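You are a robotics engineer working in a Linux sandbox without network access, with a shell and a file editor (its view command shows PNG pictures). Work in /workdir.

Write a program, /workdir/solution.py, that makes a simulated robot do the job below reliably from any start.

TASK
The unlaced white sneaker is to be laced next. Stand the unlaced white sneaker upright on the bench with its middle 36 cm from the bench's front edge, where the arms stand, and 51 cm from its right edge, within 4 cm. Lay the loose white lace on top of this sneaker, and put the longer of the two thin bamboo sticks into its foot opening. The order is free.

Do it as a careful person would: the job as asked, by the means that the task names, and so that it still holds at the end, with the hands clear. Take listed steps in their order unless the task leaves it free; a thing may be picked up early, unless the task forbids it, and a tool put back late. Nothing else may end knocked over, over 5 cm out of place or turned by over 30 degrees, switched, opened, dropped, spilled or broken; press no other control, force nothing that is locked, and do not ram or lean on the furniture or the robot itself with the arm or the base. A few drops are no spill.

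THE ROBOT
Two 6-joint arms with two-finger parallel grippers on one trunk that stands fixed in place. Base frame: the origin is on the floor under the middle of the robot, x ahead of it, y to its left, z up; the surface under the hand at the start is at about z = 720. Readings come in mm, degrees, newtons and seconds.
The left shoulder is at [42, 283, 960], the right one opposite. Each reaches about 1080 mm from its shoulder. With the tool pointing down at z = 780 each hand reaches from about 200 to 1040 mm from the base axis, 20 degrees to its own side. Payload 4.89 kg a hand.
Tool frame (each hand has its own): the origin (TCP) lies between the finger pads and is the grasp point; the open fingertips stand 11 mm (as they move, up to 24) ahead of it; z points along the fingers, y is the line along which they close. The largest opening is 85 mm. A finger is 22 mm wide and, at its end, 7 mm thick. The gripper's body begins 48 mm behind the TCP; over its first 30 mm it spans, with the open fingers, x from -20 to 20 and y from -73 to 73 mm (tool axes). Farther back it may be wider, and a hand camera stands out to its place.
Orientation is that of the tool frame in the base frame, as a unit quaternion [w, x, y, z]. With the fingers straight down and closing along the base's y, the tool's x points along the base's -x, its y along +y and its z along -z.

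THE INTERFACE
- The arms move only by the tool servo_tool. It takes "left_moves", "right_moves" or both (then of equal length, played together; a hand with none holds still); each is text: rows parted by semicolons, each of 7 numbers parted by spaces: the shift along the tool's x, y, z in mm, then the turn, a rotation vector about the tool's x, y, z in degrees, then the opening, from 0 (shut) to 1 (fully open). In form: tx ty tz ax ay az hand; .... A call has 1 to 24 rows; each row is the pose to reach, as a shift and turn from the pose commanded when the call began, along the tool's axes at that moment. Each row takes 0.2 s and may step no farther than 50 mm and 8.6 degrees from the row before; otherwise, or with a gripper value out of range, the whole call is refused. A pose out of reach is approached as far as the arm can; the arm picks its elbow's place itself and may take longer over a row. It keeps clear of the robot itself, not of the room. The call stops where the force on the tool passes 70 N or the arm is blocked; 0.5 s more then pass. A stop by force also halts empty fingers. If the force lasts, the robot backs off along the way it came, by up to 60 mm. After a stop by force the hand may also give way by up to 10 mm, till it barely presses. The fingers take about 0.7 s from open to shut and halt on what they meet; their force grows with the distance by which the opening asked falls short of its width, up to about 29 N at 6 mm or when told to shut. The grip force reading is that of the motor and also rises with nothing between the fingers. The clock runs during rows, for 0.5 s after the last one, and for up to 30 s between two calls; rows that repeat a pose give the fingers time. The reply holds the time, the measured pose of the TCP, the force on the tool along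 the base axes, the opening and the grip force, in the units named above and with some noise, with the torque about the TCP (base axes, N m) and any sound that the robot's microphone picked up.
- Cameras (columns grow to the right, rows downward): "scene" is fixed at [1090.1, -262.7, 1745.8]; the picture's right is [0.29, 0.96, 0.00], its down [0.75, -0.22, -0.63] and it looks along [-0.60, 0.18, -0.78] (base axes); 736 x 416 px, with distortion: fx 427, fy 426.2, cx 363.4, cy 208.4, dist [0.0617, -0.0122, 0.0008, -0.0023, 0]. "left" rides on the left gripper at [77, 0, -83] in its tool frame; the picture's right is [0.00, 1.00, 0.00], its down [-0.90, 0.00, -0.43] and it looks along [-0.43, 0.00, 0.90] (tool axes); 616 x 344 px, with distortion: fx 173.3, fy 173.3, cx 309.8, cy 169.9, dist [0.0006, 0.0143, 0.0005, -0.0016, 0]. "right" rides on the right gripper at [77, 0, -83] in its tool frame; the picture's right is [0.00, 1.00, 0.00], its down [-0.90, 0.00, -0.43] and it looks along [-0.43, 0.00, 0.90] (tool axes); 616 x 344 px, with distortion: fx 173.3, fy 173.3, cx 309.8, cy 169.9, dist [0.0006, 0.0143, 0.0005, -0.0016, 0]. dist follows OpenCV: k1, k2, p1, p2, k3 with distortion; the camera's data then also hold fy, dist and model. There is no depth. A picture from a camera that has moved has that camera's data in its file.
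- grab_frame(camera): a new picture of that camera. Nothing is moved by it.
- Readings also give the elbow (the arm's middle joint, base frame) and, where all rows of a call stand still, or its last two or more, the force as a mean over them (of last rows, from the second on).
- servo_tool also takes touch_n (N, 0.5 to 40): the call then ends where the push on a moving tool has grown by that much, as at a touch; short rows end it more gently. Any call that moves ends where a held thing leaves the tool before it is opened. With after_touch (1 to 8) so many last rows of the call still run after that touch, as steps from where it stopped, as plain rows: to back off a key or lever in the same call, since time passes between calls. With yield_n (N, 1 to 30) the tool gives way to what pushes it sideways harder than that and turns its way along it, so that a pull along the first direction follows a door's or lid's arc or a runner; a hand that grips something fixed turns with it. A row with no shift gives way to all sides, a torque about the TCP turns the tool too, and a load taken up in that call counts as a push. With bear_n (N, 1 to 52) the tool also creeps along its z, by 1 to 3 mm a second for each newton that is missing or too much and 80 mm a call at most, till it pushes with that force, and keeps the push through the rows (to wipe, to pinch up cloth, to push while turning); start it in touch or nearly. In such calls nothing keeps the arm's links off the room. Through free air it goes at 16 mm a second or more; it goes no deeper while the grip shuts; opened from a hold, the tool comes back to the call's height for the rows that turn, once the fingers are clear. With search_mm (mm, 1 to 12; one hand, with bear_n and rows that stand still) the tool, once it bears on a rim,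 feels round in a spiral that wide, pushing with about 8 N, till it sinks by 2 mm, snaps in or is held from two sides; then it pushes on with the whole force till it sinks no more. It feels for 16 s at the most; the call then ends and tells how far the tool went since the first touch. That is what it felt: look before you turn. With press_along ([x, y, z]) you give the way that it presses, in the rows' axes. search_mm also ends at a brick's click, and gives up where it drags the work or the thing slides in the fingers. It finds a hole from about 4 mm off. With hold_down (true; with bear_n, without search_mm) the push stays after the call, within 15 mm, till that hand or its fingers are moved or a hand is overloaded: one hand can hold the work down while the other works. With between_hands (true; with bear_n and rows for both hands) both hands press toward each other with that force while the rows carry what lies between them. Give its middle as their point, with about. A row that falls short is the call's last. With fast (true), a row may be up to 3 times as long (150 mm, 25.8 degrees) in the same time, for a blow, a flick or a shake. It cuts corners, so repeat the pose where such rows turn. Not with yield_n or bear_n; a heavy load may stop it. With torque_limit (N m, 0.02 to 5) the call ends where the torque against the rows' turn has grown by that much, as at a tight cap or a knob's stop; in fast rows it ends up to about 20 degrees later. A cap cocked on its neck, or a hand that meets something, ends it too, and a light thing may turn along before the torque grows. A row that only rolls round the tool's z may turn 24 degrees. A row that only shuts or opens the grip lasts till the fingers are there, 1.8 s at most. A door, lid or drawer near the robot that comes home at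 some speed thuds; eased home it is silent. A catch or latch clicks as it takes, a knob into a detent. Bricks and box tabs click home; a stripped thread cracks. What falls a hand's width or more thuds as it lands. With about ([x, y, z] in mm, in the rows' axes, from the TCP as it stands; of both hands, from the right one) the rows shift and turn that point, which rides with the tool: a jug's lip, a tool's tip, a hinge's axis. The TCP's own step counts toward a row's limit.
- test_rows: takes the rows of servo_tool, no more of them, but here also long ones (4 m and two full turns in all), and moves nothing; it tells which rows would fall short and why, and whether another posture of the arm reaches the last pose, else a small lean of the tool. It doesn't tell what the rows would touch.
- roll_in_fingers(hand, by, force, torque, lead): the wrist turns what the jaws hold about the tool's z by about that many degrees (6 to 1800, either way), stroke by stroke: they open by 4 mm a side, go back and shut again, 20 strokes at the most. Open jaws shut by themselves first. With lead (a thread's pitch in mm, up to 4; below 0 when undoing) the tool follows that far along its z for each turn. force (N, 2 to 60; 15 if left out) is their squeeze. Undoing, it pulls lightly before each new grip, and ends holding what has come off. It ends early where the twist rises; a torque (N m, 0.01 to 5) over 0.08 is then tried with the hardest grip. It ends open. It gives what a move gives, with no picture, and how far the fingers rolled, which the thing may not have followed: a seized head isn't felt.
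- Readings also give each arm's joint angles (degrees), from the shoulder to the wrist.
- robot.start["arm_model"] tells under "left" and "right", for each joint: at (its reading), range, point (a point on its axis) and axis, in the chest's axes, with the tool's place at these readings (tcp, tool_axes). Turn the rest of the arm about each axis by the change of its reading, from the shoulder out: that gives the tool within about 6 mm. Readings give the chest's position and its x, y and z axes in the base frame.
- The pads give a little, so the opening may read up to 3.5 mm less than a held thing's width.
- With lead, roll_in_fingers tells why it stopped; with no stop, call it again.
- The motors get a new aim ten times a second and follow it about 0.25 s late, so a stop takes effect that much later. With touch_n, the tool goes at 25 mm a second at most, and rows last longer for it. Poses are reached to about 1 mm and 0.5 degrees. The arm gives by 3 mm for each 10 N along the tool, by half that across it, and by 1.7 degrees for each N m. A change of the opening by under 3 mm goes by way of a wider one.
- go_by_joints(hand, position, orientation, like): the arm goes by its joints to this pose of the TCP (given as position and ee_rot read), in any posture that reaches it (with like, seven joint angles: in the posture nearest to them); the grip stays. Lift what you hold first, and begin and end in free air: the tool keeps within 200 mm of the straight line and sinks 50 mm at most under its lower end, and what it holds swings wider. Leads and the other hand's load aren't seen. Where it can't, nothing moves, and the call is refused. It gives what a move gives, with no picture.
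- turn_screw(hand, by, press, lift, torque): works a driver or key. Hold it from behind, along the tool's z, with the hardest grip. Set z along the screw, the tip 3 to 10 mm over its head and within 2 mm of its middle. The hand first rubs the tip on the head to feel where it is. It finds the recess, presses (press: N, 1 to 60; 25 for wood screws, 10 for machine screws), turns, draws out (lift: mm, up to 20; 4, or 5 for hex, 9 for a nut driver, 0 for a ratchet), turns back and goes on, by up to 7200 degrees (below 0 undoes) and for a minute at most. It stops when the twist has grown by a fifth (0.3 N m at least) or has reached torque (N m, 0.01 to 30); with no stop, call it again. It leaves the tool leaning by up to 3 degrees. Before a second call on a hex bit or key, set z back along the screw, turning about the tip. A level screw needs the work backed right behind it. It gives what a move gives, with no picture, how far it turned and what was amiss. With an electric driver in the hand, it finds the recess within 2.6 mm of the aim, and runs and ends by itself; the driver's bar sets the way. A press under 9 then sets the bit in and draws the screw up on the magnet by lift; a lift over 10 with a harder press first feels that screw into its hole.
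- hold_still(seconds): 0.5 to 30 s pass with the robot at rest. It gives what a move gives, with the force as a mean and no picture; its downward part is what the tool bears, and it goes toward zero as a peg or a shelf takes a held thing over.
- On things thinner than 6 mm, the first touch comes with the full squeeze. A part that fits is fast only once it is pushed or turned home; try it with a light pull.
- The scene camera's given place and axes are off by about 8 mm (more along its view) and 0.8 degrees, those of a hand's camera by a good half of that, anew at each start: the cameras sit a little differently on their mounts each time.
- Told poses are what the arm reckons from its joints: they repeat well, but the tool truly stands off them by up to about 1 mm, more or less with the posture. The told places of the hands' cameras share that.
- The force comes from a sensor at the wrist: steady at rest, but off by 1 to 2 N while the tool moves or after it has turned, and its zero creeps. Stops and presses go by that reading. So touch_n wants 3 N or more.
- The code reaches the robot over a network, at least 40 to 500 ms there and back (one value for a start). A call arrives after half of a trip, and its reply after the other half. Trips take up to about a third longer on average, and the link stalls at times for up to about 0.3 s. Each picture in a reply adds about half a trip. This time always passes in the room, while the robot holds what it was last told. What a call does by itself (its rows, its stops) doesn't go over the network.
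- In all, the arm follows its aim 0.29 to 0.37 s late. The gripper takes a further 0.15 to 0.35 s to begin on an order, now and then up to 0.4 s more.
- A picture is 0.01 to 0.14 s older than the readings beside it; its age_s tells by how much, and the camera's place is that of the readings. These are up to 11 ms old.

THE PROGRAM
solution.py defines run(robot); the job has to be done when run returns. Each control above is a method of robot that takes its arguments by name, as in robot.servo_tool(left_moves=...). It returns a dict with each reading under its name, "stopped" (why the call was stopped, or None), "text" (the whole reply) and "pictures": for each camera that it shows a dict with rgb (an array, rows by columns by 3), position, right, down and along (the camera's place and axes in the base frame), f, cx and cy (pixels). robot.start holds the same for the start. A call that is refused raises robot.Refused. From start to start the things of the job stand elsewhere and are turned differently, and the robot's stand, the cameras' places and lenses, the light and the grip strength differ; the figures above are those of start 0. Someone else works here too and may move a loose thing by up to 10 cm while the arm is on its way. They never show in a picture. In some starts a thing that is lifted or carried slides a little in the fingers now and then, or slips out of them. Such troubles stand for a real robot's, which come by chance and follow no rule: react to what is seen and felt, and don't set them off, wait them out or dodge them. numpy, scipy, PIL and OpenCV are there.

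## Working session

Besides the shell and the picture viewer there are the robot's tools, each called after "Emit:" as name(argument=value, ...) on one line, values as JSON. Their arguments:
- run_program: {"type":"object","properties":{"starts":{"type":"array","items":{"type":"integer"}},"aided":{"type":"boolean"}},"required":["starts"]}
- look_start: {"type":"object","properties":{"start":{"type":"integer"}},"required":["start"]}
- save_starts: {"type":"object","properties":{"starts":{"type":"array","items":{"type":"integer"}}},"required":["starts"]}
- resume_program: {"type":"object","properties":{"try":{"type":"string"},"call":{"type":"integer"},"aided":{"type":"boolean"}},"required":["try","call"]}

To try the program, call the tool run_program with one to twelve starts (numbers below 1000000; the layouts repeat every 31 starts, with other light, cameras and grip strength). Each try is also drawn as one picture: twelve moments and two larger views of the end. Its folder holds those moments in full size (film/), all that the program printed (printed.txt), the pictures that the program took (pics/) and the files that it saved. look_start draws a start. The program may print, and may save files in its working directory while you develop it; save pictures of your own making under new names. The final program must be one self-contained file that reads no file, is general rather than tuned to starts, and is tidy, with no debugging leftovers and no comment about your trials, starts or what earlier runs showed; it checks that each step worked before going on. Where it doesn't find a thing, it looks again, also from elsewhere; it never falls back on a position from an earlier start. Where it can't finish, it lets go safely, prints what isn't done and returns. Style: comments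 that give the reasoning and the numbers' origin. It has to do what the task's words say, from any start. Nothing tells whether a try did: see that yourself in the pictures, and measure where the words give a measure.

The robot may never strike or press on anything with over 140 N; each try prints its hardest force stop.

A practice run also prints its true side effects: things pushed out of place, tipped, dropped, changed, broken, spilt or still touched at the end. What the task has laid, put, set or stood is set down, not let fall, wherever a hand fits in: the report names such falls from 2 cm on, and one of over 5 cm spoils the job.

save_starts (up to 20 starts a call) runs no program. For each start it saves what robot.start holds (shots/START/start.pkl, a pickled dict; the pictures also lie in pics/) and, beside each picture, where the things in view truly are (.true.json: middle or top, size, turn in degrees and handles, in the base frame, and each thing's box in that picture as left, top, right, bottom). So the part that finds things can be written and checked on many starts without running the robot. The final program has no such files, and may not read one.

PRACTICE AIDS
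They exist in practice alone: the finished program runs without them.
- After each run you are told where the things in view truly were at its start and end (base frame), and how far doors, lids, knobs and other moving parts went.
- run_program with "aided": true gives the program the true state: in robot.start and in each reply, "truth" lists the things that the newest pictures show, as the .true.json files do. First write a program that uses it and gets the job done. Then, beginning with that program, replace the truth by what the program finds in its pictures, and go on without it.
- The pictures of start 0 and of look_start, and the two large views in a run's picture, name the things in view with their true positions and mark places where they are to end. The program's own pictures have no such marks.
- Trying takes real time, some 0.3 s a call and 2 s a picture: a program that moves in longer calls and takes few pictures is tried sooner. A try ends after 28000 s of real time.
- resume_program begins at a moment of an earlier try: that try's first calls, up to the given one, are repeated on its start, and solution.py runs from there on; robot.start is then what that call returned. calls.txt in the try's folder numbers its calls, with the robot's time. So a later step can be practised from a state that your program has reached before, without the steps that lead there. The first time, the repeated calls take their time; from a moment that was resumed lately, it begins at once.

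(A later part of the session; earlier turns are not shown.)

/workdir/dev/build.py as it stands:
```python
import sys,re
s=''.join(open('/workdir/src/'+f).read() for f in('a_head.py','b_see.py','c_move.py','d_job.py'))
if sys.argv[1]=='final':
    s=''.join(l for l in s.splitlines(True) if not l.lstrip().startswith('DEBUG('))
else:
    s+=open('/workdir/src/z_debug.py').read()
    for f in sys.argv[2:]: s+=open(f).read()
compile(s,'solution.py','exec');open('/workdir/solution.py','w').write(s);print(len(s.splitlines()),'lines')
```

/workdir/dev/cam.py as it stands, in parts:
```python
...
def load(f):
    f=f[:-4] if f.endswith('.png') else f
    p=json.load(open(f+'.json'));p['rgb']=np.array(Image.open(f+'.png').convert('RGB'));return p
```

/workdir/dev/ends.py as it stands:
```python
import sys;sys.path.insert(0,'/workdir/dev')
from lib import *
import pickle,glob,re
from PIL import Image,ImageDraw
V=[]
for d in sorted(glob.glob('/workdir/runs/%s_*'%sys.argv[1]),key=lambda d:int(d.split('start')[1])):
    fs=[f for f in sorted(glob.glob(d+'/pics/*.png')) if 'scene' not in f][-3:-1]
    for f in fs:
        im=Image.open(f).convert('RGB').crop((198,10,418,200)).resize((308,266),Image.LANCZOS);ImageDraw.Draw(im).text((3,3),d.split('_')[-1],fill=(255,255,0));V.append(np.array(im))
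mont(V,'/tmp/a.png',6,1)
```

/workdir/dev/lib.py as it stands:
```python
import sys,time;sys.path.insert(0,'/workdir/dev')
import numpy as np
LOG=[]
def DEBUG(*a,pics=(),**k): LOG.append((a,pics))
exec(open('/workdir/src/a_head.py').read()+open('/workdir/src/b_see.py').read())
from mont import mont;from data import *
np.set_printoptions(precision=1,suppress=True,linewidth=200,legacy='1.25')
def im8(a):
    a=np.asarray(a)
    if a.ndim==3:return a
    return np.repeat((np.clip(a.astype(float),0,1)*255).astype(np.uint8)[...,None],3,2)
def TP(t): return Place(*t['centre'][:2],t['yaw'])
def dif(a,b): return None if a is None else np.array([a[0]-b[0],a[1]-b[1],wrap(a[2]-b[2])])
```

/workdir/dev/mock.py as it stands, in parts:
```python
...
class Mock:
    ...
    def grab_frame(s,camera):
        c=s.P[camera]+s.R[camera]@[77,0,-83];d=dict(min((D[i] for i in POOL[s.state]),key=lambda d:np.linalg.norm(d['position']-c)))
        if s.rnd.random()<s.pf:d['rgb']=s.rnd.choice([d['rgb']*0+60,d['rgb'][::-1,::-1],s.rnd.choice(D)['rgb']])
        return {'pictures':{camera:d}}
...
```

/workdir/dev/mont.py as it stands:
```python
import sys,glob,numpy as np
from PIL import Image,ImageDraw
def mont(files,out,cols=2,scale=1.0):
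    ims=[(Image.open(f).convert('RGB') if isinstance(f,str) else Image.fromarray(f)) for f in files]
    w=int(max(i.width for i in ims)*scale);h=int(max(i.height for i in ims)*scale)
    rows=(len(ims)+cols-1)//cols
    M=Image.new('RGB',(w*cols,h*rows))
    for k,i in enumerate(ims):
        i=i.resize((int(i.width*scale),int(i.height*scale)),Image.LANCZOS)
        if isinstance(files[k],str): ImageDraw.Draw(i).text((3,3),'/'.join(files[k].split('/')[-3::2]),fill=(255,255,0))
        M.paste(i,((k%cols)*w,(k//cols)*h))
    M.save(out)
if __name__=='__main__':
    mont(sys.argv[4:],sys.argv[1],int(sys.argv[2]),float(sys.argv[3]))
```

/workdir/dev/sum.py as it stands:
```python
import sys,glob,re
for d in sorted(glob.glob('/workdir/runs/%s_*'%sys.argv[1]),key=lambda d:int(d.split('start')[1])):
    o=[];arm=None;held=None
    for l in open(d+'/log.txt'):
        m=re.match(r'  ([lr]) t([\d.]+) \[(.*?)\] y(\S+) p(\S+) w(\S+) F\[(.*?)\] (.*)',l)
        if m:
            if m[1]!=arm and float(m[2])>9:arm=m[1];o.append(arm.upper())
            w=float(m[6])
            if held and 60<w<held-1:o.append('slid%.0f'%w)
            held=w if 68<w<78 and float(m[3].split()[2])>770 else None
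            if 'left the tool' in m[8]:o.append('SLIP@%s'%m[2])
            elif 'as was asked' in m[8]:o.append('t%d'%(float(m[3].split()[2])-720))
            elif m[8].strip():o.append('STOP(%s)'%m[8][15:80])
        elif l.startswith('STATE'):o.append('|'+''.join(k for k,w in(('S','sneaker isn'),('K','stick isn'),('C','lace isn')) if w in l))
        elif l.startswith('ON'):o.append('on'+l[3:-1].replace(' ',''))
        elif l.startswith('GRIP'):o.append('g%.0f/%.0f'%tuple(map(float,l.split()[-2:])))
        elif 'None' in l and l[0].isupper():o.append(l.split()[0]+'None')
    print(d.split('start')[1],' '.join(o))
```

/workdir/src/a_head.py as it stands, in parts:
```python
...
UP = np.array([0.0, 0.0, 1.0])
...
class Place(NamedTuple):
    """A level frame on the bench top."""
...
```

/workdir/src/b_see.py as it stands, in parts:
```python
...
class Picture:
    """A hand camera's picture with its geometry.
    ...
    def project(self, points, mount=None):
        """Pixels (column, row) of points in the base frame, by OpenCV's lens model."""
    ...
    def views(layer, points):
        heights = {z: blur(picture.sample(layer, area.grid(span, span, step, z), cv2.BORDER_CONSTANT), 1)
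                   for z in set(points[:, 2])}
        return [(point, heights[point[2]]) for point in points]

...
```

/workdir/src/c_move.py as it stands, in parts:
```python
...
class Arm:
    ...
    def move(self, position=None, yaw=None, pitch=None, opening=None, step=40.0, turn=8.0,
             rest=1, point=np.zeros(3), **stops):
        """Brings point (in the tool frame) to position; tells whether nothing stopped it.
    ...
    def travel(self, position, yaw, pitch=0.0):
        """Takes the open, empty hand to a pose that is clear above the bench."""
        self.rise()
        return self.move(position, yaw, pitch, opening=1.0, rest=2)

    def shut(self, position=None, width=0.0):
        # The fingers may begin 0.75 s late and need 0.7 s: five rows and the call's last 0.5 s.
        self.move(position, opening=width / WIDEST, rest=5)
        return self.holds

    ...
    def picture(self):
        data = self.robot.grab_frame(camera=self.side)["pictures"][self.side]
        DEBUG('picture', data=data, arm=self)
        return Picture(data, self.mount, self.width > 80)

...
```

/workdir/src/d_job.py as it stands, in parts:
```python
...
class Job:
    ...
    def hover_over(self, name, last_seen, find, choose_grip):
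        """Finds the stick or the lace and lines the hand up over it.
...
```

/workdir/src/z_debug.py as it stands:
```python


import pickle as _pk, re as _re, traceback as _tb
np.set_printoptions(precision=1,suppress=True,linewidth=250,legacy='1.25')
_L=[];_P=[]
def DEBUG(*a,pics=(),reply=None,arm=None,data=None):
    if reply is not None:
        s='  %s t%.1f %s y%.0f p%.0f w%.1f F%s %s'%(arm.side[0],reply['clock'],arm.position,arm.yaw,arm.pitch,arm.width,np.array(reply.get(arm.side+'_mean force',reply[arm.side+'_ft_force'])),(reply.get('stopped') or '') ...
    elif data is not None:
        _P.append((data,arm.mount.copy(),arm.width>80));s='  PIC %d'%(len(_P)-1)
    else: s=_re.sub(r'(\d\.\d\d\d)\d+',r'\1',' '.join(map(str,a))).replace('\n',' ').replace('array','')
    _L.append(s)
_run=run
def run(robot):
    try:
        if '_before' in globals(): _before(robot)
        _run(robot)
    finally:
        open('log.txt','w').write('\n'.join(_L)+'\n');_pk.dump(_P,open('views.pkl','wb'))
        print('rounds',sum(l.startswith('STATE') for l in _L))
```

Emit:
run_program(starts=[3,4,12,41,6,7,8,9,13,14])

```text
start 3: the program ran to its end; ended at 251 s after 140 calls; force stops 0; side effects: none; picture: runs/017_start3/film.png
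truly, at the start (base frame, mm): unlaced white sneaker middle [326.0, 31.0, 773.0], turned 91.0 degrees; workbench top [485.0, -70.0, 720.0], turned -90.0 degrees; white lace middle [301.0, -307.0, 727.0]; bamboo lacing stick middle [520.0, 75.0, 722.0], turned 65.0 degrees; white sneaker middle [641.0, 195.0, 773.0], turned -54.0 degrees; striped lace middle [629.0, 247.0, 750.0]; shoe cleaner spray trigger middle [459.0, -581.0, 900.0], turned to -0.0 degrees (shut 0.0, open 20.0); black canvas shoe middle [768.0, 10.0, 764.0], turned -6.0 degrees; cream polishing rag middle [672.0, -183.0, 726.0], its own corners [[593.0, -157.0, 723.0], [595.0, -158.0, 729.0], [744.0, -147.0, 729.0], [742.0, -144.0, 723.0]], 55% lying open; brown dusting brush middle [655.0, -435.0, 737.0], turned -2.0 degrees; black canvas shoe middle [707.0, -82.0, 764.0], turned 169.0 degrees; blue palm brush middle [799.0, 182.0, 735.0], turned -65.0 degrees; black lace middle [831.0, 111.0, 742.0]
truly, at the end (base frame, mm): unlaced white sneaker middle [477.0, -156.0, 773.0], turned 89.0 degrees; workbench top [485.0, -70.0, 720.0], turned -90.0 degrees; white lace middle [476.0, -143.0, 803.0]; bamboo lacing stick middle [478.0, -230.0, 792.0], turned 90.0 degrees; cream polishing rag middle [672.0, -183.0, 726.0], its own corners [[593.0, -157.0, 723.0], [595.0, -158.0, 729.0], [744.0, -147.0, 729.0], [742.0, -144.0, 723.0]], 55% lying open; black canvas shoe middle [707.0, -82.0, 764.0], turned 169.0 degrees
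truly, parts that move: shoe cleaner spray trigger turns from 0 (shut) to 20 (open) degrees: -0 at the start, -0 to -0 on the way, -0 at the end
Done: the sneaker stands at its place, with the stick in it and the lace on top.
rounds 6

start 4: the program ran to its end; ended at 168 s after 90 calls; force stops 0; side effects: none; picture: runs/017_start4/film.png
truly, at the start (base frame, mm): unlaced white sneaker middle [458.0, 27.0, 773.0], turned 93.0 degrees; workbench top [585.0, -20.0, 720.0], turned -90.0 degrees; white lace middle [401.0, -257.0, 727.0]; bamboo lacing stick middle [620.0, 125.0, 722.0], turned 65.0 degrees; white sneaker middle [741.0, 245.0, 773.0], turned -54.0 degrees; striped lace middle [729.0, 297.0, 750.0]; shoe cleaner spray trigger middle [559.0, -531.0, 900.0], turned to -0.0 degrees (shut 0.0, open 20.0)
truly, at the end (base frame, mm): unlaced white sneaker middle [581.0, -122.0, 773.0], turned 89.0 degrees; workbench top [585.0, -20.0, 720.0], turned -90.0 degrees; white lace middle [585.0, -101.0, 803.0]; bamboo lacing stick middle [580.0, -196.0, 793.0], turned 90.0 degrees; cream polishing rag middle [772.0, -133.0, 726.0], its own corners [[693.0, -107.0, 723.0], [695.0, -108.0, 729.0], [844.0, -97.0, 729.0], [842.0, -94.0, 723.0]], 55% lying open; black canvas shoe middle [807.0, -32.0, 764.0], turned 169.0 degrees; shoe cleaner spray trigger middle [559.0, -531.0, 900.0], turned to -0.0 degrees (shut 0.0, open 20.0)
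truly, parts that move: shoe cleaner spray trigger turns from 0 (shut) to 20 (open) degrees: -0 at the start, -0 to -0 on the way, -0 at the end
Done: the sneaker stands at its place, with the stick in it and the lace on top.
rounds 4

start 12: the program ran to its end; ended at 465 s after 265 calls; force stops 0; side effects: none; picture: runs/017_start12/film.png
truly, at the start (base frame, mm): unlaced white sneaker middle [410.0, 218.0, 773.0], turned -135.0 degrees; workbench top [585.0, 30.0, 720.0], turned -90.0 degrees; white lace middle [401.0, -207.0, 727.0]; bamboo lacing stick middle [620.0, 175.0, 722.0], turned 65.0 degrees; shoe cleaner spray trigger middle [559.0, -481.0, 900.0], turned to -0.0 degrees (shut 0.0, open 20.0); striped lace middle [729.0, 347.0, 750.0]; cream polishing rag middle [772.0, -83.0, 726.0], its own corners [[693.0, -57.0, 723.0], [695.0, -58.0, 729.0], [844.0, -47.0, 729.0], [842.0, -44.0, 723.0]], 55% lying open; brown dusting brush middle [755.0, -335.0, 737.0], turned -2.0 degrees; white sneaker middle [741.0, 295.0, 773.0], turned -54.0 degrees; sponge middle [600.0, -400.0, 736.0]
truly, at the end (base frame, mm): unlaced white sneaker middle [579.0, -64.0, 773.0], turned 88.0 degrees; white lace middle [401.0, -207.0, 727.0]; bamboo lacing stick middle [508.0, -30.0, 722.0], turned -90.0 degrees; cream polishing rag middle [772.0, -83.0, 726.0], its own corners [[693.0, -57.0, 723.0], [695.0, -58.0, 729.0], [844.0, -47.0, 729.0], [842.0, -44.0, 723.0]], 55% lying open; black canvas shoe middle [807.0, 18.0, 764.0], turned 169.0 degrees; brown dusting brush middle [755.0, -335.0, 737.0], turned -2.0 degrees; shoe cleaner spray trigger middle [559.0, -481.0, 900.0], turned to -0.0 degrees (shut 0.0, open 20.0);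 sponge middle [600.0, -400.0, 736.0]; black canvas shoe middle [869.0, 110.0, 764.0], turned -6.0 degrees
truly, parts that move: shoe cleaner spray trigger turns from 0 (shut) to 20 (open) degrees: -0 at the start, -0 to -0 on the way, -0 at the end
Not finished, as too many attempts failed: the stick isn't in the foot opening; the lace isn't on the sneaker.
rounds 14

start 41: the program ran to its end; ended at 203 s after 95 calls; force stops 0; side effects: none; picture: runs/017_start41/film.png
truly, at the start (base frame, mm): unlaced white sneaker middle [322.0, 104.0, 773.0], turned -90.0 degrees; workbench top [635.0, -20.0, 720.0], turned -90.0 degrees; white lace middle [451.0, -257.0, 727.0]; bamboo lacing stick middle [670.0, 125.0, 722.0], turned 65.0 degrees; shoe cleaner spray trigger middle [609.0, -531.0, 900.0], turned to -0.0 degrees (shut 0.0, open 20.0); striped lace middle [779.0, 297.0, 750.0]; white sneaker middle [791.0, 245.0, 773.0], turned -54.0 degrees; sponge middle [650.0, -450.0, 736.0]; cream polishing rag middle [822.0, -133.0, 726.0], its own corners [[743.0, -107.0, 723.0], [745.0, -108.0, 729.0], [894.0, -97.0, 729.0], [892.0, -94.0, 723.0]], 55% lying open; brown dusting brush middle [805.0, -385.0, 737.0], turned -2.0 degrees; shoe cleaner spray middle [620.0, -560.0, 832.0], turned -70.0 degrees; black canvas shoe middle [857.0, -32.0, 764.0], turned 169.0 degrees; pale buffing brush middle [745.0, -510.0, 737.0], turned -95.0 degrees
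truly, at the end (base frame, mm): unlaced white sneaker middle [637.0, -115.0, 773.0], turned 90.0 degrees; white lace middle [629.0, -94.0, 803.0]; bamboo lacing stick middle [639.0, -188.0, 792.0], turned 90.0 degrees; cream polishing rag middle [822.0, -133.0, 726.0], its own corners [[743.0, -107.0, 723.0], [745.0, -108.0, 729.0], [894.0, -97.0, 729.0], [892.0, -94.0, 723.0]], 55% lying open; black canvas shoe middle [857.0, -32.0, 764.0], turned 169.0 degrees; shoe cleaner spray trigger middle [609.0, -531.0, 900.0], turned to -0.0 degrees (shut 0.0, open 20.0)
truly, parts that move: shoe cleaner spray trigger turns from 0 (shut) to 20 (open) degrees: -0 at the start, -0 to -0 on the way, -0 at the end
Done: the sneaker stands at its place, with the stick in it and the lace on top.
rounds 4

start 6: the program ran to its end; ended at 208 s after 106 calls; force stops 0; side effects: none; picture: runs/017_start6/film.png
truly, at the start (base frame, mm): unlaced white sneaker middle [427.0, 23.0, 773.0], turned 90.0 degrees; workbench top [485.0, -20.0, 720.0], turned -90.0 degrees; white lace middle [301.0, -257.0, 727.0]; bamboo lacing stick middle [520.0, 125.0, 722.0], turned 65.0 degrees; shoe cleaner spray trigger middle [459.0, -531.0, 900.0], turned to -0.0 degrees (shut 0.0, open 20.0); brown dusting brush middle [655.0, -385.0, 737.0], turned -2.0 degrees; sponge middle [500.0, -450.0, 736.0]; shoe cleaner spray middle [470.0, -560.0, 832.0], turned -70.0 degrees; pale buffing brush middle [595.0, -510.0, 737.0], turned -95.0 degrees; black polishing brush middle [670.0, -515.0, 737.0], turned -86.0 degrees; lid of the black polish middle [765.0, -450.0, 735.0], turned -90.0 degrees; white sneaker middle [641.0, 245.0, 773.0], turned -54.0 degrees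; lid of the clear polish middle [760.0, -560.0, 735.0], turned -90.0 degrees; striped lace middle [629.0, 297.0, 750.0]; cream polishing rag middle [672.0, -133.0, 726.0], its own corners [[593.0, -107.0, 723.0], [595.0, -108.0, 729.0], [744.0, -97.0, 729.0], [742.0, -94.0, 723.0]], 55% lying open; tin of clear polish middle [760.0, -560.0, 730.0], turned -90.0 degrees
truly, at the end (base frame, mm): unlaced white sneaker middle [488.0, -112.0, 773.0], turned 89.0 degrees; workbench top [485.0, -20.0, 720.0], turned -90.0 degrees; white lace middle [497.0, -98.0, 805.0]; bamboo lacing stick middle [489.0, -184.0, 792.0], turned 90.0 degrees; cream polishing rag middle [672.0, -133.0, 726.0], its own corners [[593.0, -107.0, 723.0], [595.0, -108.0, 729.0], [744.0, -97.0, 729.0], [742.0, -94.0, 723.0]], 55% lying open; black canvas shoe middle [707.0, -32.0, 764.0], turned 169.0 degrees; shoe cleaner spray trigger middle [459.0, -531.0, 900.0], turned to -0.0 degrees (shut 0.0, open 20.0)
truly, parts that move: shoe cleaner spray trigger turns from 0 (shut) to 20 (open) degrees: -0 at the start, -0 to -0 on the way, -0 at the end
Done: the sneaker stands at its place, with the stick in it and the lace on top.
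rounds 5

start 7: the program ran to its end; ended at 166 s after 88 calls; force stops 0; side effects: none; picture: runs/017_start7/film.png
truly, at the start (base frame, mm): unlaced white sneaker middle [357.0, 151.0, 773.0], turned 93.0 degrees; workbench top [535.0, 30.0, 720.0], turned -90.0 degrees; white lace middle [351.0, -207.0, 727.0]; bamboo lacing stick middle [570.0, 175.0, 722.0], turned 65.0 degrees; cream polishing rag middle [722.0, -83.0, 726.0], its own corners [[643.0, -57.0, 723.0], [645.0, -58.0, 729.0], [794.0, -47.0, 729.0], [792.0, -44.0, 723.0]], 55% lying open; shoe cleaner spray trigger middle [509.0, -481.0, 900.0], turned to -0.0 degrees (shut 0.0, open 20.0); white sneaker middle [691.0, 295.0, 773.0], turned -54.0 degrees; black canvas shoe middle [757.0, 18.0, 764.0], turned 169.0 degrees; striped lace middle [679.0, 347.0, 750.0]; brown dusting brush middle [705.0, -335.0, 737.0], turned -2.0 degrees
truly, at the end (base frame, mm): unlaced white sneaker middle [540.0, -70.0, 773.0], turned 90.0 degrees; workbench top [535.0, 30.0, 720.0], turned -90.0 degrees; white lace middle [522.0, -49.0, 801.0]; bamboo lacing stick middle [542.0, -138.0, 790.0], turned 90.0 degrees; cream polishing rag middle [722.0, -83.0, 726.0], its own corners [[643.0, -57.0, 723.0], [645.0, -58.0, 729.0], [794.0, -47.0, 729.0], [792.0, -44.0, 723.0]], 55% lying open; black canvas shoe middle [757.0, 18.0, 764.0], turned 169.0 degrees; shoe cleaner spray trigger middle [509.0, -481.0, 900.0], turned to -0.0 degrees (shut 0.0, open 20.0)
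truly, parts that move: shoe cleaner spray trigger turns from 0 (shut) to 20 (open) degrees: -0 at the start, -0 to -0 on the way, -0 at the end
Done: the sneaker stands at its place, with the stick in it and the lace on top.
rounds 4

start 8: the program ran to its end; ended at 179 s after 88 calls; force stops 0; side effects: none; picture: runs/017_start8/film.png
truly, at the start (base frame, mm): unlaced white sneaker middle [389.0, 47.0, 773.0], turned 139.0 degrees; workbench top [585.0, -20.0, 720.0], turned -90.0 degrees; white lace middle [401.0, -257.0, 727.0]; bamboo lacing stick middle [620.0, 125.0, 722.0], turned 65.0 degrees; white sneaker middle [741.0, 245.0, 773.0], turned -54.0 degrees; striped lace middle [729.0, 297.0, 750.0]; shoe cleaner spray trigger middle [559.0, -531.0, 900.0], turned to -0.0 degrees (shut 0.0, open 20.0); sponge middle [600.0, -450.0, 736.0]; brown dusting brush middle [755.0, -385.0, 737.0], turned -2.0 degrees; blue palm brush middle [899.0, 232.0, 735.0], turned -65.0 degrees; black canvas shoe middle [868.0, 60.0, 764.0], turned -6.0 degrees; cream polishing rag middle [772.0, -133.0, 726.0], its own corners [[693.0, -107.0, 723.0], [695.0, -108.0, 729.0], [844.0, -97.0, 729.0], [842.0, -94.0, 723.0]], 55% lying open; shoe cleaner spray middle [570.0, -560.0, 832.0], turned -70.0 degrees; black canvas shoe middle [807.0, -32.0, 764.0], turned 169.0 degrees; black lace middle [931.0, 161.0, 742.0]
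truly, at the end (base frame, mm): unlaced white sneaker middle [569.0, -122.0, 773.0], turned 91.0 degrees; workbench top [585.0, -20.0, 720.0], turned -90.0 degrees; white lace middle [592.0, -107.0, 795.0]; bamboo lacing stick middle [572.0, -190.0, 790.0], turned 91.0 degrees; cream polishing rag middle [772.0, -133.0, 726.0], its own corners [[693.0, -107.0, 723.0], [695.0, -108.0, 729.0], [844.0, -97.0, 729.0], [842.0, -94.0, 723.0]], 55% lying open; black canvas shoe middle [807.0, -32.0, 764.0], turned 169.0 degrees; shoe cleaner spray trigger middle [559.0, -531.0, 900.0], turned to -0.0 degrees (shut 0.0, open 20.0)
truly, parts that move: shoe cleaner spray trigger turns from 0 (shut) to 20 (open) degrees: -0 at the start, -0 to -0 on the way, -0 at the end
Done: the sneaker stands at its place, with the stick in it and the lace on top.
rounds 4

start 9: the program ran to its end; ended at 271 s after 154 calls; force stops 0; side effects: none; picture: runs/017_start9/film.png
truly, at the start (base frame, mm): unlaced white sneaker middle [344.0, 171.0, 773.0], turned 138.0 degrees; workbench top [535.0, -20.0, 720.0], turned -90.0 degrees; white lace middle [351.0, -257.0, 727.0]; bamboo lacing stick middle [570.0, 125.0, 722.0], turned 65.0 degrees; striped lace middle [679.0, 297.0, 750.0]; beige skate shoe middle [950.0, 425.0, 867.0], turned 19.0 degrees; white sneaker middle [691.0, 245.0, 773.0], turned -54.0 degrees; beige skate shoe middle [930.0, 457.0, 777.0], turned 13.0 degrees; orange-heeled running shoe middle [991.0, 338.0, 849.0], turned 11.0 degrees; blue palm brush middle [849.0, 232.0, 735.0], turned -65.0 degrees; orange-heeled running shoe middle [955.0, 372.0, 771.0], turned 7.0 degrees
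truly, at the end (base frame, mm): unlaced white sneaker middle [538.0, -116.0, 773.0], turned 90.0 degrees; workbench top [535.0, -20.0, 720.0], turned -90.0 degrees; white lace middle [544.0, -99.0, 803.0]; bamboo lacing stick middle [539.0, -193.0, 793.0], turned 90.0 degrees; cream polishing rag middle [722.0, -133.0, 726.0], its own corners [[643.0, -107.0, 723.0], [645.0, -108.0, 729.0], [794.0, -96.0, 729.0], [792.0, -94.0, 723.0]], 55% lying open; black canvas shoe middle [757.0, -31.0, 764.0], turned 169.0 degrees; shoe cleaner spray trigger middle [510.0, -531.0, 900.0], turned to -0.0 degrees (shut 0.0, open 20.0)
truly, parts that move: shoe cleaner spray trigger turns from 0 (shut) to 20 (open) degrees: -0 at the start, -0 to -0 on the way, -0 at the end
Done: the sneaker stands at its place, with the stick in it and the lace on top.
rounds 7

start 13: the program ran to its end; ended at 170 s after 87 calls; force stops 0; side effects: none; picture: runs/017_start13/film.png
truly, at the start (base frame, mm): unlaced white sneaker middle [242.0, 34.0, 773.0], turned 87.0 degrees; workbench top [535.0, -20.0, 720.0], turned -90.0 degrees; white lace middle [351.0, -257.0, 727.0]; bamboo lacing stick middle [570.0, 125.0, 722.0], turned 65.0 degrees; shoe cleaner spray trigger middle [509.0, -531.0, 900.0], turned to -0.0 degrees (shut 0.0, open 20.0); white sneaker middle [691.0, 245.0, 773.0], turned -54.0 degrees; striped lace middle [679.0, 297.0, 750.0]; black canvas shoe middle [757.0, -32.0, 764.0], turned 169.0 degrees; black canvas shoe middle [818.0, 60.0, 764.0], turned -6.0 degrees; sponge middle [550.0, -450.0, 736.0]
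truly, at the end (base frame, mm): unlaced white sneaker middle [531.0, -116.0, 773.0], turned 90.0 degrees; workbench top [535.0, -20.0, 720.0], turned -90.0 degrees; white lace middle [540.0, -89.0, 802.0]; bamboo lacing stick middle [530.0, -189.0, 792.0], turned 90.0 degrees; cream polishing rag middle [722.0, -133.0, 726.0], its own corners [[643.0, -107.0, 723.0], [645.0, -108.0, 729.0], [794.0, -97.0, 729.0], [792.0, -94.0, 723.0]], 55% lying open; black canvas shoe middle [757.0, -32.0, 764.0], turned 169.0 degrees; shoe cleaner spray trigger middle [509.0, -531.0, 900.0], turned to -0.0 degrees (shut 0.0, open 20.0)
truly, parts that move: shoe cleaner spray trigger turns from 0 (shut) to 20 (open) degrees: -0 at the start, -0 to -0 on the way, -0 at the end
Done: the sneaker stands at its place, with the stick in it and the lace on top.
rounds 4

start 14: the program ran to its end; ended at 361 s after 231 calls; force stops 0; side effects: none; picture: runs/017_start14/film.png
truly, at the start (base frame, mm): unlaced white sneaker middle [339.0, 28.0, 773.0], turned -139.0 degrees; workbench top [535.0, -20.0, 720.0], turned -90.0 degrees; white lace middle [351.0, -257.0, 727.0]; bamboo lacing stick middle [570.0, 125.0, 722.0], turned 65.0 degrees; striped lace middle [679.0, 297.0, 750.0]; white sneaker middle [691.0, 245.0, 773.0], turned -54.0 degrees; shoe cleaner spray trigger middle [509.0, -531.0, 900.0], turned to -0.0 degrees (shut 0.0, open 20.0); blue palm brush middle [849.0, 232.0, 735.0], turned -65.0 degrees; sponge middle [550.0, -450.0, 736.0]; brown dusting brush middle [705.0, -385.0, 737.0], turned -2.0 degrees; cream polishing rag middle [722.0, -133.0, 726.0], its own corners [[643.0, -107.0, 723.0], [645.0, -108.0, 729.0],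 [794.0, -97.0, 729.0], [792.0, -94.0, 723.0]], 55% lying open; black canvas shoe middle [818.0, 60.0, 764.0], turned -6.0 degrees; black lace middle [881.0, 161.0, 742.0]; shoe cleaner spray middle [520.0, -560.0, 832.0], turned -70.0 degrees
truly, at the end (base frame, mm): unlaced white sneaker middle [530.0, -120.0, 773.0], turned 90.0 degrees; white lace middle [589.0, -103.0, 758.0]; bamboo lacing stick middle [528.0, -187.0, 790.0], turned 88.0 degrees; shoe cleaner spray trigger middle [509.0, -531.0, 900.0], turned to -0.0 degrees (shut 0.0, open 20.0); shoe cleaner spray middle [520.0, -560.0, 832.0], turned -70.0 degrees; sponge middle [550.0, -450.0, 736.0]; pale buffing brush middle [645.0, -510.0, 737.0], turned -95.0 degrees
truly, parts that move: shoe cleaner spray trigger turns from 0 (shut) to 20 (open) degrees: -0 at the start, -0 to -0 on the way, -0 at the end
Not finished, as the white lace wasn't found: the lace isn't on the sneaker.
rounds 5
```

```bash
cd /workdir && python3 dev/sum.py 017 | cut -c1-520; python3 dev/ends.py 017
```

```text
3 R |SKC on[0.028,0.022] |KC g66/0 g66/0 t23 t23 TRACKNone TRACKNone TRACKNone on[0.017,0.039] |SKC on[0.028,0.024] |KC g67/0 g66/0 t23 t23 on[0.023,0.023] |C g-30/15 g-30/15 t103 t103 on[0.274,0.233] |
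4 R |SKC slid66 t89 t82 t81 t80 on[0.017,0.016] |KC g66/0 g65/0 t24 t24 on[0.015,0.018] |C g-30/0 g-30/0 t104 t104 on[0.094,0.100] |
6 R |SKC on[0.028,0.028] |KC g65/0 g65/0 t24 t24 SLIP@84.9 on[0.027,0.029] |KC g65/0 g65/0 t24 t24 t24 on[0.023,0.024] |C g-30/0 g-30/0 t101 t101 on[0.303,0.173] |
7 R |SKC on[0.023,0.019] |KC g65/0 g65/0 t24 t24 t138 t136 t136 on[0.022,0.020] |C g-30/0 g-30/0 t103 t102 on[0.139,0.088] |
8 R |SKC on[0.031,0.025] |KC g66/0 g66/0 t24 t24 on[0.023,0.038] |C g-30/0 g-30/0 t102 t102 t101 on[0.197,0.169] |
9 R L |SKC slid65 on[0.026,0.023] |SKC slid66 SLIP@70.4 MEASURENone on[0.030,0.022] |SKC R on[0.019,0.031] |KC g65/0 g65/0 t24 t24 SLIP@161.0 on[0.021,0.021] |KC g64/0 g64/0 t24 t24 t135 t135 on[0.022,0.024] |C g-30/0 g-30/0 t102 t102 on[0.159,0.140] |
12 R L |SKC slid66 SLIP@44.2 on[0.021,0.018] |SKC R on[0.019,0.025] |KC L g65/0 g65/0 t24 t24 SLIP@143.0 R on[0.019,0.028] |KC g-79/0 g-80/0 t24 t24 SLIP@192.7 on[0.022,0.023] |KC g-90/0 g-91/0 t39 t37 t37 on[0.029,0.022] |KC g-90/0 g-91/0 t36 t36 t36 on[0.025,0.021] |KC g-90/0 g-91/0 t37 t36 on[0.026,0.020] |KC g-90/0 g-90/0 t36 t36 on[0.023,0.023] |KC g-90/0 g-90/0 t36 t36 on[0.026,0.022] |KC g-90/0 g-91/0 t36 t36 on[0.032,0.021] |KC g-90/0 g-91/0 t37 t36 on[0.022,0.022] |KC g-90/0 g-90/0 t36 t36 on[0.025,0.021] 
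13 R |SKC on[0.028,0.022] |KC g66/0 g65/0 t23 t23 on[0.021,0.021] |C g-30/0 g-30/0 t103 t102 on[0.189,0.152] |
14 R |SKC on[0.017,0.027] |SKC on[0.018,0.016] |KC g66/0 g65/0 t24 t24 on[0.017,0.022] |C g-30/0 g-30/0 t102 t102 on[0.023,0.020] on[0.028,0.019] on[0.016,0.029] |C g-10/0 g-20/-30 L g20/0 g120/0 g-170/0 g100/0 g100/0 g170/-15
41 R |SKC on[0.019,0.023] |KC L g65/0 g65/0 t24 t24 t135 t135 R on[0.016,0.019] |C g-30/0 g-30/0 t106 t105 on[0.258,0.099] |
```

View /tmp/a.png

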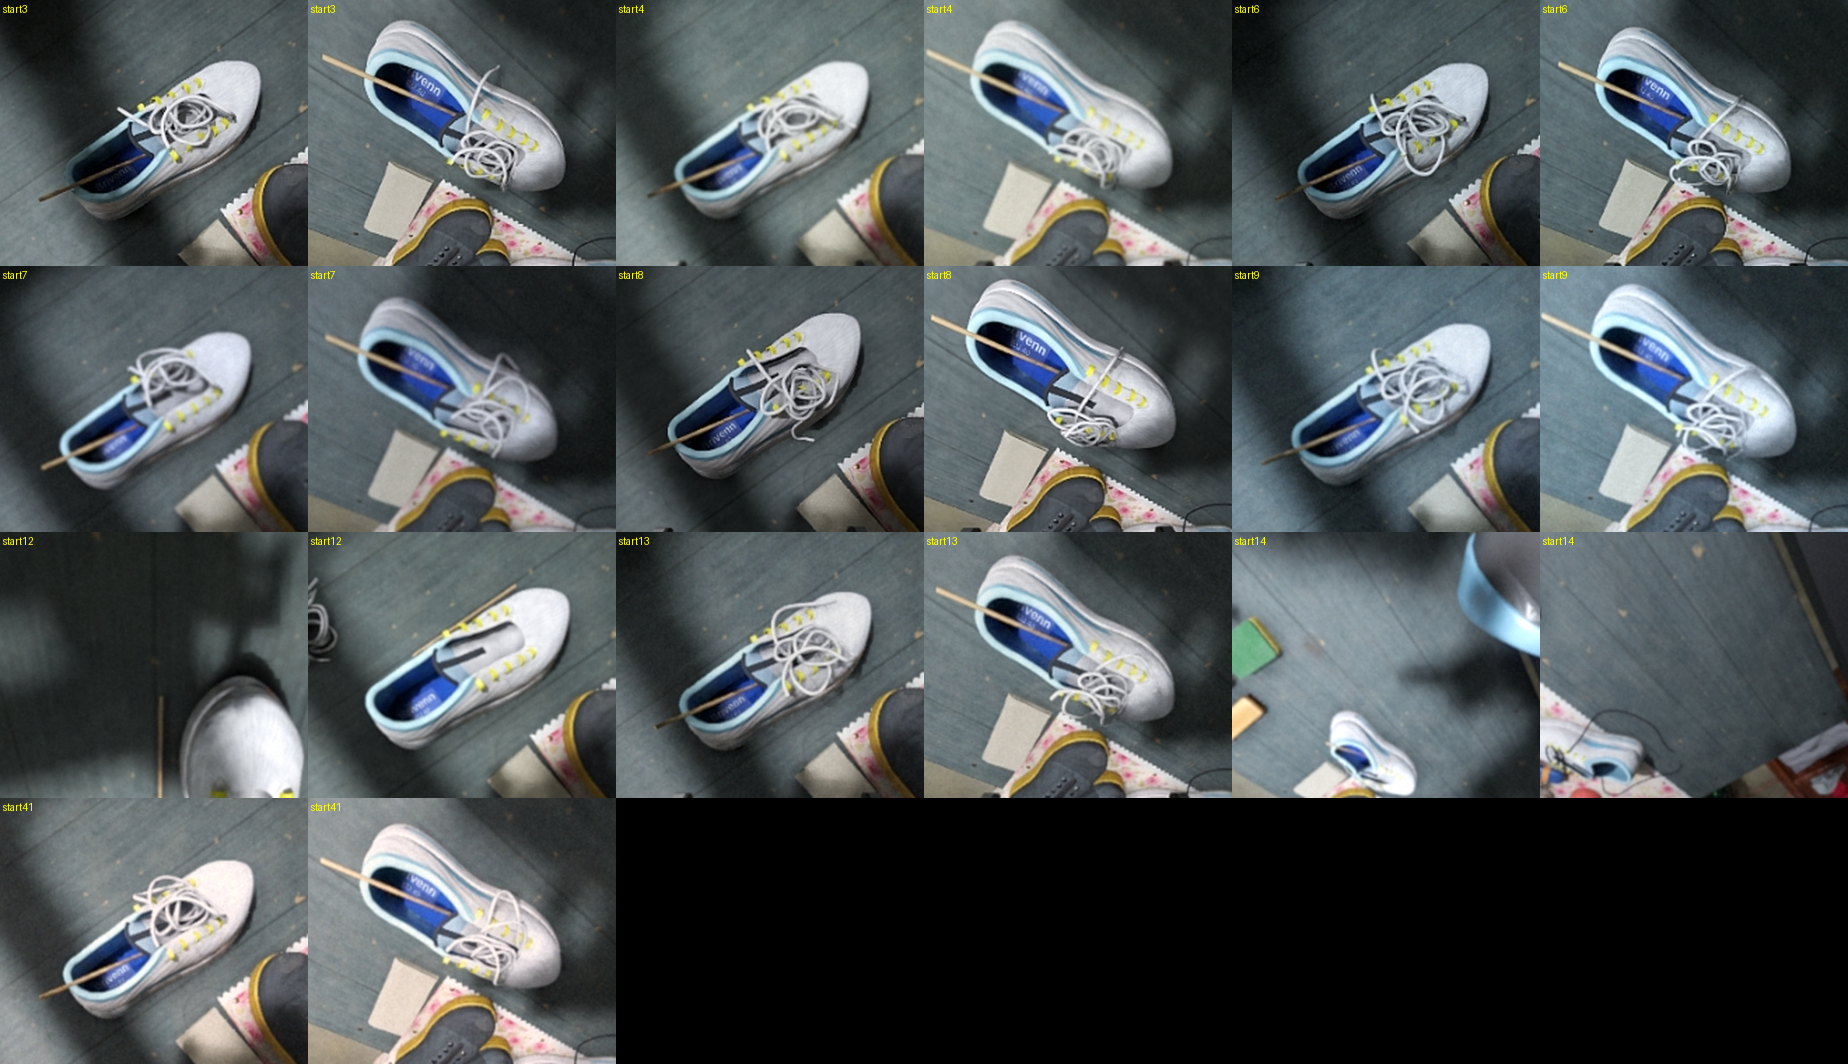

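```bash
cd /workdir && grep -B2 "STATE.*\[\"the lace" runs/017_start14/log.txt | head -3| cut -c1-150; awk '/STATE.*\["the lace/{p=1} p' runs/017_start14/log.txt | grep "^  r" | head -3 | cut -c1-100; awk '/STATE.*\["the lace/{exit} /^  r/{l=$0} END{print l}' runs/017_start14/log.txt; grep -n "BENCH\|GOAL\|mount" runs/017_start14/log.txt; sed -n '70,90p' runs/017_start14/calls.txt | tr '\n' ';'; for s in 6 9 12; do grep -B3 "left the tool" runs/017_start$s/log.txt | grep "^  [lr]" | cut -c1-100; done; grep -B2 -A5 "w66" runs/017_start4/log.txt | cut -c1-100|head -14
```

```text
IN [-143.    -0.   117.5] [-33.5   1.2  47.4]
ON [0.017, 0.022]
STATE Place(x=532.481, y=-119.026, yaw=90.108) ["the lace isn't on the sneaker"]
  r t146.1 [ 406.5   -8.8 1134.3] y-0 p-0 w85.1 F[-4.5  9.1  3.1] 
  r t149.7 [ 347.3 -254.2  909.8] y-30 p0 w85.1 F[-6.2 11.6  3.9] 
  r t151.2 [ 347.5 -254.1  864.2] y-30 p0 w85.1 F[-6.7 11.5  4.7] 
  r t142.3 [ 644.3 -209.1  941.2] y-35 p27 w85.1 F[-6.6 12.5  5.2] 
9:BENCH Place(x=174.0, y=-628.9, yaw=0.0) Place(x=173.3, y=-629.2, yaw=0.0)
10:GOAL Place(x=533.3, y=-119.200, yaw=0.0)
23:mount [ 337.9   29.9 -138.6    0.8    0.5   -4.3    0.2    0.     0. ] 0.469
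250:mount [ 531.3 -121.3   89.7   -1.4   -0.2   -5.7   -0.    -0.1   -0.1] 0.623
70 138.7 s servo_tool;71 138.8 s grab_frame;72 142.3 s servo_tool;73 142.5 s grab_frame;74 146.1 s servo_tool;75 146.3 s grab_frame;76 146.6 s test_rows;77 149.7 s servo_tool;78 151.2 s servo_tool;79 151.3 s grab_frame;80 151.6 s test_rows;81 153.1 s servo_tool;82 159.0 s servo_tool;83 160.4 s servo_tool;84 161.8 s servo_tool;85 164.0 s servo_tool;86 167.4 s servo_tool;87 170.3 s servo_tool;88 170.4 s grab_frame;89 173.4 s servo_tool;90 175.9 s servo_tool;  r t79.0 [496.9  74.1 744. ] y65 p0 w21.3 F[-0.1 -0.1  0.4] stopped in row 8 (right hand): the forc
  r t80.3 [496.9  74.1 744. ] y65 p0 w21.3 F[-0.1  0.   0.6] stopped in row 3 (right hand): the forc
  r t82.4 [496.9  74.1 744.1] y65 p0 w3.6 F[-0.1  0.  -0. ] 
  r t84.9 [496.5  73.6 845.9] y65 p0 w0.0 F[ 0.5  0.  -0.7] stopped in row 10 (right hand): the held
  l t64.4 [384.4 131.4 783.7] y-40 p0 w85.2 F[-0.5 -1.  -0.7] 
  l t66.2 [384.7 131.7 784.8] y-40 p0 w74.0 F[-0.3  0.1  2. ] 
  l t68.1 [384.3 132.9 820.6] y-40 p0 w74.0 F[-0.3 -0.5 -4. ] 
  l t70.4 [401.9   5.  822.7] y-40 p0 w65.6 F[-0.3 -0.6 -0.6] stopped in row 9 (left hand): the held
  r t155.6 [547.1  77.2 744.2] y65 p0 w21.2 F[ 0.9 -1.   0.8] stopped in row 8 (right hand): the for
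  r t156.8 [547.2  77.1 744.1] y65 p0 w21.2 F[-0.3  0.8  0.5] stopped in row 3 (right hand): the for
  r t158.7 [547.1  77.1 744.3] y65 p0 w3.6 F[-0.4  0.7  0. ] 
  r t161.0 [547.1  76.7 844.8] y65 p0 w0.0 F[-0.3  2.3 -1.2] stopped in row 9 (right hand): the held
  l t35.3 [440.3 252.6 859.1] y46 p0 w85.2 F[-0.4 -0.8 -0.7] 
  l t39.4 [440.1 253.4 783.7] y46 p0 w85.2 F[ 0.7 -0.1  0.1] 
  l t41.9 [440.1 253.6 783.9] y46 p0 w74.0 F[ 0.1 -0.6  1.4] 
  l t44.2 [439.7 252.5 821.9] y46 p0 w66.0 F[ 0.5 -0.6  0. ] stopped in row 6 (left hand): the held 
  l t135.2 [596.7 126.  744. ] y65 p-0 w21.6 F[0.6 0.3 1.1] stopped in row 3 (left hand): the force 
  l t137.1 [596.7 125.9 744.3] y65 p-0 w3.6 F[ 0.  -0.1  0.4] 
  l t140.3 [596.6 125.5 909.9] y65 p-0 w3.6 F[-0.1 -0.1 -1.3] 
  l t143.0 [481.3  -0.7 926.9] y89 p0 w0.0 F[-0.2 -0.8 -1. ] stopped in row 9 (left hand): the held 
  r t192.7 [ 533.3 -143.6  943.5] y89 p21 w0.0 F[ 4.2  1.7 -2.4] stopped in row 10 (right hand): the
```

```bash
cd /workdir && grep -v "^  [lr] \|^loops\|^line\|^lace\|^IN\|^ON" runs/017_start3/log.txt | cut -c1-130 | sed -n '1,200p' | awk '/^END/{p=1} p' | head -48; echo; grep "STATE\|^END\|TRACK" runs/017_start14/log.txt | head -12 | cut -c1-90;  grep -B1 -A8 "w74" runs/017_start4/log.txt | cut -c1-100|head -14
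```

```text
END Place(x=478.459, y=-157.316, yaw=90) 0.0
SPOT [338.  -83.3 720. ] 165.710
  PIC 6
cand Place(x=325.788, y=28.277, yaw=88.426) 0.718
TRACK Place(x=326.964, y=28.967, yaw=91.999)
  PIC 7
  PIC 8
cand Place(x=477.780, y=-157.198, yaw=89.837) 0.811
cand Place(x=477.780, y=-157.198, yaw=89.837) 0.822
MEASURE [Place(x=477.312, y=-156.784, yaw=90.175), Place(x=476.936, y=-156.709, yaw=90.619)]
cand Place(x=476.936, y=-156.709, yaw=90.619) 0.837
STATE Place(x=476.936, y=-156.709, yaw=90.619) ["the stick isn't in the foot opening", "the lace isn't on the sneaker"]
  PIC 9
GRIP -8.406 [494.   20.9 744. ] 66.008 0.0
  PIC 10
GRIP -8.410 [496.5  25.8 744. ] 65.738 0.0
  PIC 11
TRACK None
  PIC 12
TRACK None
  PIC 13
TRACK None
  PIC 14
  PIC 15
cand Place(x=450.942, y=-249.995, yaw=94.619) 0.547
cand Place(x=450.942, y=-249.995, yaw=90.619) 0.819
MEASURE [Place(x=449.667, y=-249.579, yaw=91.026), Place(x=449.790, y=-250.264, yaw=90.773)]
cand Place(x=449.790, y=-250.264, yaw=90.773) 0.830
STATE Place(x=449.790, y=-250.264, yaw=90.773) ["the sneaker isn't at its place", "the stick isn't in the foot opening", "the lace
  PIC 16
cand Place(x=449.749, y=-247.264, yaw=90.773) 0.681
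TRACK Place(x=450.873, y=-248.639, yaw=91.080)
room
END Place(x=478.459, y=-157.316, yaw=90) 0.0
SPOT [ 458.  -203.3  720. ] 139.989
  PIC 17
cand Place(x=447.874, y=-248.696, yaw=91.080) 0.807
TRACK Place(x=449.366, y=-249.753, yaw=91.177)
  PIC 18
  PIC 19
cand Place(x=478.910, y=-157.213, yaw=90.162) 0.818
cand Place(x=478.910, y=-157.213, yaw=90.162) 0.823
MEASURE [Place(x=478.302, y=-157.328, yaw=89.543), Place(x=477.971, y=-156.704, yaw=90.087)]
cand Place(x=477.971, y=-156.704, yaw=90.087) 0.832
STATE Place(x=477.971, y=-156.704, yaw=90.087) ["the stick isn't in the foot opening", "the lace isn't on the sneaker"]
  PIC 20
GRIP -8.397 [495.7  21.6 744. ] 66.554 0.0
  PIC 21

STATE Place(x=337.846, y=29.917, yaw=-138.429) ["the sneaker isn't at its place", "the sti
TRACK Place(x=335.451, y=30.719, yaw=-138.431)
END Place(x=533.3, y=-119.200, yaw=90) 0.0
TRACK Place(x=337.995, y=29.617, yaw=-138.807)
STATE Place(x=330.540, y=-22.860, yaw=-140.250) ["the sneaker isn't at its place", "the st
TRACK Place(x=328.597, y=-22.074, yaw=-140.202)
END Place(x=533.3, y=-119.200, yaw=90) 0.0
TRACK Place(x=330.973, y=-23.036, yaw=-140.710)
STATE Place(x=531.312, y=-120.118, yaw=90.305) ["the stick isn't in the foot opening", "th
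TRACK Place(x=532.422, y=-120.792, yaw=90.124)
STATE Place(x=532.481, y=-119.026, yaw=90.108) ["the lace isn't on the sneaker"]
TRACK Place(x=533.733, y=-119.701, yaw=90.032)
  r t34.3 [462.9 -17.8 784.7] y-86 p-0 w85.3 F[ 0.8 -0.1  0.2] 
  r t36.9 [462.3 -17.6 785.4] y-86 p0 w74.0 F[ 1.1 -1.   2.5] 
  r t38.9 [462.3 -17.8 821.4] y-86 p-0 w74.0 F[-0.3 -0.2 -3.1] 
  r t40.8 [ 461.7 -104.   821.8] y-86 p-0 w74.0 F[-0.2 -0.5 -3.4] 
  r t42.0 [ 457.9 -104.2  821.9] y-90 p0 w74.0 F[-0.3 -0.3 -3.3] 
  r t44.3 [ 582.7 -164.9  822.3] y-90 p-0 w74.0 F[-0.8  0.1 -3.2] 
  r t46.4 [ 582.6 -165.   809.5] y-90 p0 w65.9 F[-1.2  0.5  0.4] stopped in row 7 (right hand): the 
  r t48.2 [ 583.5 -165.4  802.4] y-90 p0 w69.1 F[ 0.3 -0.2  0. ] stopped in row 6 (right hand): the 
  r t49.9 [ 583.3 -165.5  801.1] y-90 p0 w69.7 F[ 0.5 -0.8  0.6] stopped in row 5 (right hand): the 
  r t51.5 [ 583.3 -165.3  800.9] y-90 p-0 w69.7 F[-0.3  0.1 -0.4] stopped in row 4 (right hand): the
  r t53.1 [ 583.4 -165.4  800.9] y-90 p0 w85.3 F[-0.3  0.7 -0.7] 
  r t55.1 [ 582.7 -165.7  910.2] y-90 p0 w85.3 F[-0.4  1.  -0.7] 
  r t57.8 [ 693.  -208.5  941.1] y-35 p27 w85.3 F[-0.   0.8  2.3] 
  PIC 7
```

```bash
cd /workdir && cat > dev/x_stub.py <<'E'
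def stub(robot):
    j=Job(robot);j.bench=Place(173.3,-629.2,0);j.goal=Place(533.3,-119.2,0);j.sneaker=Place(532.5,-119,90.1)
    j.arm.mount=np.array([.8,.5,-4.3,.2,0,0]);j.stick_in=True;return j
def truth(robot,name,cam='scene'):
    T=robot.grab_frame(camera=cam)['truth']
    t=[t for t in T if t['name']==name]
    return t[0] if t else None
E
cat > dev/x_lace.py <<'E'
def _run(robot):
    j=stub(robot);arm=j.arm;o=j.idle
    o.travel(np.array([330.,-20,900]),90.,50.)
    for w in (45,35,25,15,0):
        p,yaw,pitch=j.hover_over("lace", Place(351,-257), j.lace_on_bench, j.lace_grip)
        del _P[-2:]
        arm.move(p,step=15)
        arm.move(p - 6 * UP, opening=0.85, rest=2)
        arm.move(p - 2 * UP, opening=0.6, rest=2)
        arm.shut(p+(1-w/25)*UP,w);arm.picture()
        arm.move(p+50*UP,step=10,rest=2);arm.picture();o.picture()
        print(w,arm.width,arm.position,truth(robot,'white lace','right'))
        arm.move(p+2*UP,step=10);arm.move(opening=.6);arm.move(opening=1.0);arm.picture()
E
python3 dev/build.py dev dev/x_stub.py dev/x_lace.py
```

```text
1066 lines
```

Emit:
resume_program(try="017_start14", call=73, aided=true)

```text
start 14: the program ran to its end; ended at 289 s after 110 calls; force stops 0; side effects: none; picture: runs/018_start14/film.png
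truly, at the start (base frame, mm): unlaced white sneaker middle [339.0, 28.0, 773.0], turned -139.0 degrees; workbench top [535.0, -20.0, 720.0], turned -90.0 degrees; white lace middle [351.0, -257.0, 727.0]; bamboo lacing stick middle [570.0, 125.0, 722.0], turned 65.0 degrees; striped lace middle [679.0, 297.0, 750.0]; white sneaker middle [691.0, 245.0, 773.0], turned -54.0 degrees; shoe cleaner spray trigger middle [509.0, -531.0, 900.0], turned to -0.0 degrees (shut 0.0, open 20.0); blue palm brush middle [849.0, 232.0, 735.0], turned -65.0 degrees; sponge middle [550.0, -450.0, 736.0]; brown dusting brush middle [705.0, -385.0, 737.0], turned -2.0 degrees; cream polishing rag middle [722.0, -133.0, 726.0], its own corners [[643.0, -107.0, 723.0], [645.0, -108.0, 729.0], [794.0, -97.0, 729.0], [792.0, -94.0, 723.0]], 55% lying open; black canvas shoe middle [818.0, 60.0, 764.0], turned -6.0 degrees; black lace middle [881.0, 161.0, 742.0]; shoe cleaner spray middle [520.0, -560.0, 832.0], turned -70.0 degrees
truly, at the end (base frame, mm): unlaced white sneaker middle [532.0, -120.0, 773.0], turned 89.0 degrees; workbench top [535.0, -20.0, 720.0], turned -90.0 degrees; white lace middle [357.0, -262.0, 727.0]; bamboo lacing stick middle [532.0, -193.0, 792.0], turned 90.0 degrees; sponge middle [550.0, -450.0, 736.0]; shoe cleaner spray trigger middle [509.0, -531.0, 900.0], turned to -0.0 degrees (shut 0.0, open 20.0); shoe cleaner spray middle [520.0, -560.0, 832.0], turned -70.0 degrees; brown dusting brush middle [705.0, -385.0, 737.0], turned -2.0 degrees; pale buffing brush middle [645.0, -510.0, 737.0], turned -95.0 degrees; cream polishing rag middle [722.0, -133.0, 726.0], its own corners [[643.0, -107.0, 723.0], [645.0, -108.0, 729.0], [794.0, -97.0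, 729.0], [792.0, -94.0, 723.0]], 55% lying open; black polishing brush middle [720.0, -515.0, 737.0], turned -86.0 degrees
truly, parts that move: shoe cleaner spray trigger turns from 0 (shut) to 20 (open) degrees: -0 at the start, -0 to -0 on the way, -0 at the end
45 44.8 [ 348.3 -255.1  792.1] {'name': 'white lace', 'centre': [351.0, -258.0, 726.0], 'corners': [[406.0, -261.0, 723.0], [307.0, -208.0, 722.0], [314.0, -266.0, 722.0], [380.0, -291.0, 722.0]], 'top_z': 744.0}
35 34.4 [ 347.8 -258.4  790.7] {'name': 'white lace', 'centre': [348.0, -261.0, 741.0], 'corners': [[403.0, -265.0, 758.0], [310.0, -212.0, 722.0], [308.0, -270.0, 722.0], [371.0, -292.0, 722.0]], 'top_z': 785.0}
25 22.4 [ 338.5 -272.   791.9] {'name': 'white lace', 'centre': [338.0, -277.0, 754.0], 'corners': [[390.0, -287.0, 762.0], [316.0, -211.0, 722.0], [300.0, -267.0, 722.0], [364.0, -309.0, 756.0]], 'top_z': 786.0}
15 13.1 [ 332.7 -275.1  790.7] {'name': 'white lace', 'centre': [331.0, -271.0, 758.0], 'corners': [[366.0, -248.0, 729.0], [267.0, -221.0, 722.0], [282.0, -284.0, 722.0], [359.0, -310.0, 752.0]], 'top_z': 787.0}
0 8.8 [ 355.6 -268.   789.2] {'name': 'white lace', 'centre': [359.0, -263.0, 765.0], 'corners': [[417.0, -265.0, 756.0], [295.0, -197.0, 722.0], [295.0, -197.0, 722.0], [407.0, -285.0, 765.0]], 'top_z': 798.0}
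rounds 0
```

```bash
cd /workdir && cat > /tmp/s.py <<'E'
import sys;sys.path.insert(0,'/workdir/dev')
from lib import *
import pickle
from PIL import Image
P=pickle.load(open('/workdir/runs/018_start14/views.pkl','rb'));V=[]
for k in (0,1,2,3):
  for p in P[k::4]:
    c=Picture(*p).project(np.array([345,-262,765.])) if k==2 else (310,195);r=40 if k==2 else 100
    V.append(np.array(Image.fromarray(np.asarray(p[0]['rgb'],np.uint8)).crop((c[0]-r,c[1]-r,c[0]+r,c[1]+r)).resize((260,260),Image.LANCZOS)))
mont(V,'/tmp/a.png',5,1)
E
python3 /tmp/s.py
```

```text
(no output)
```

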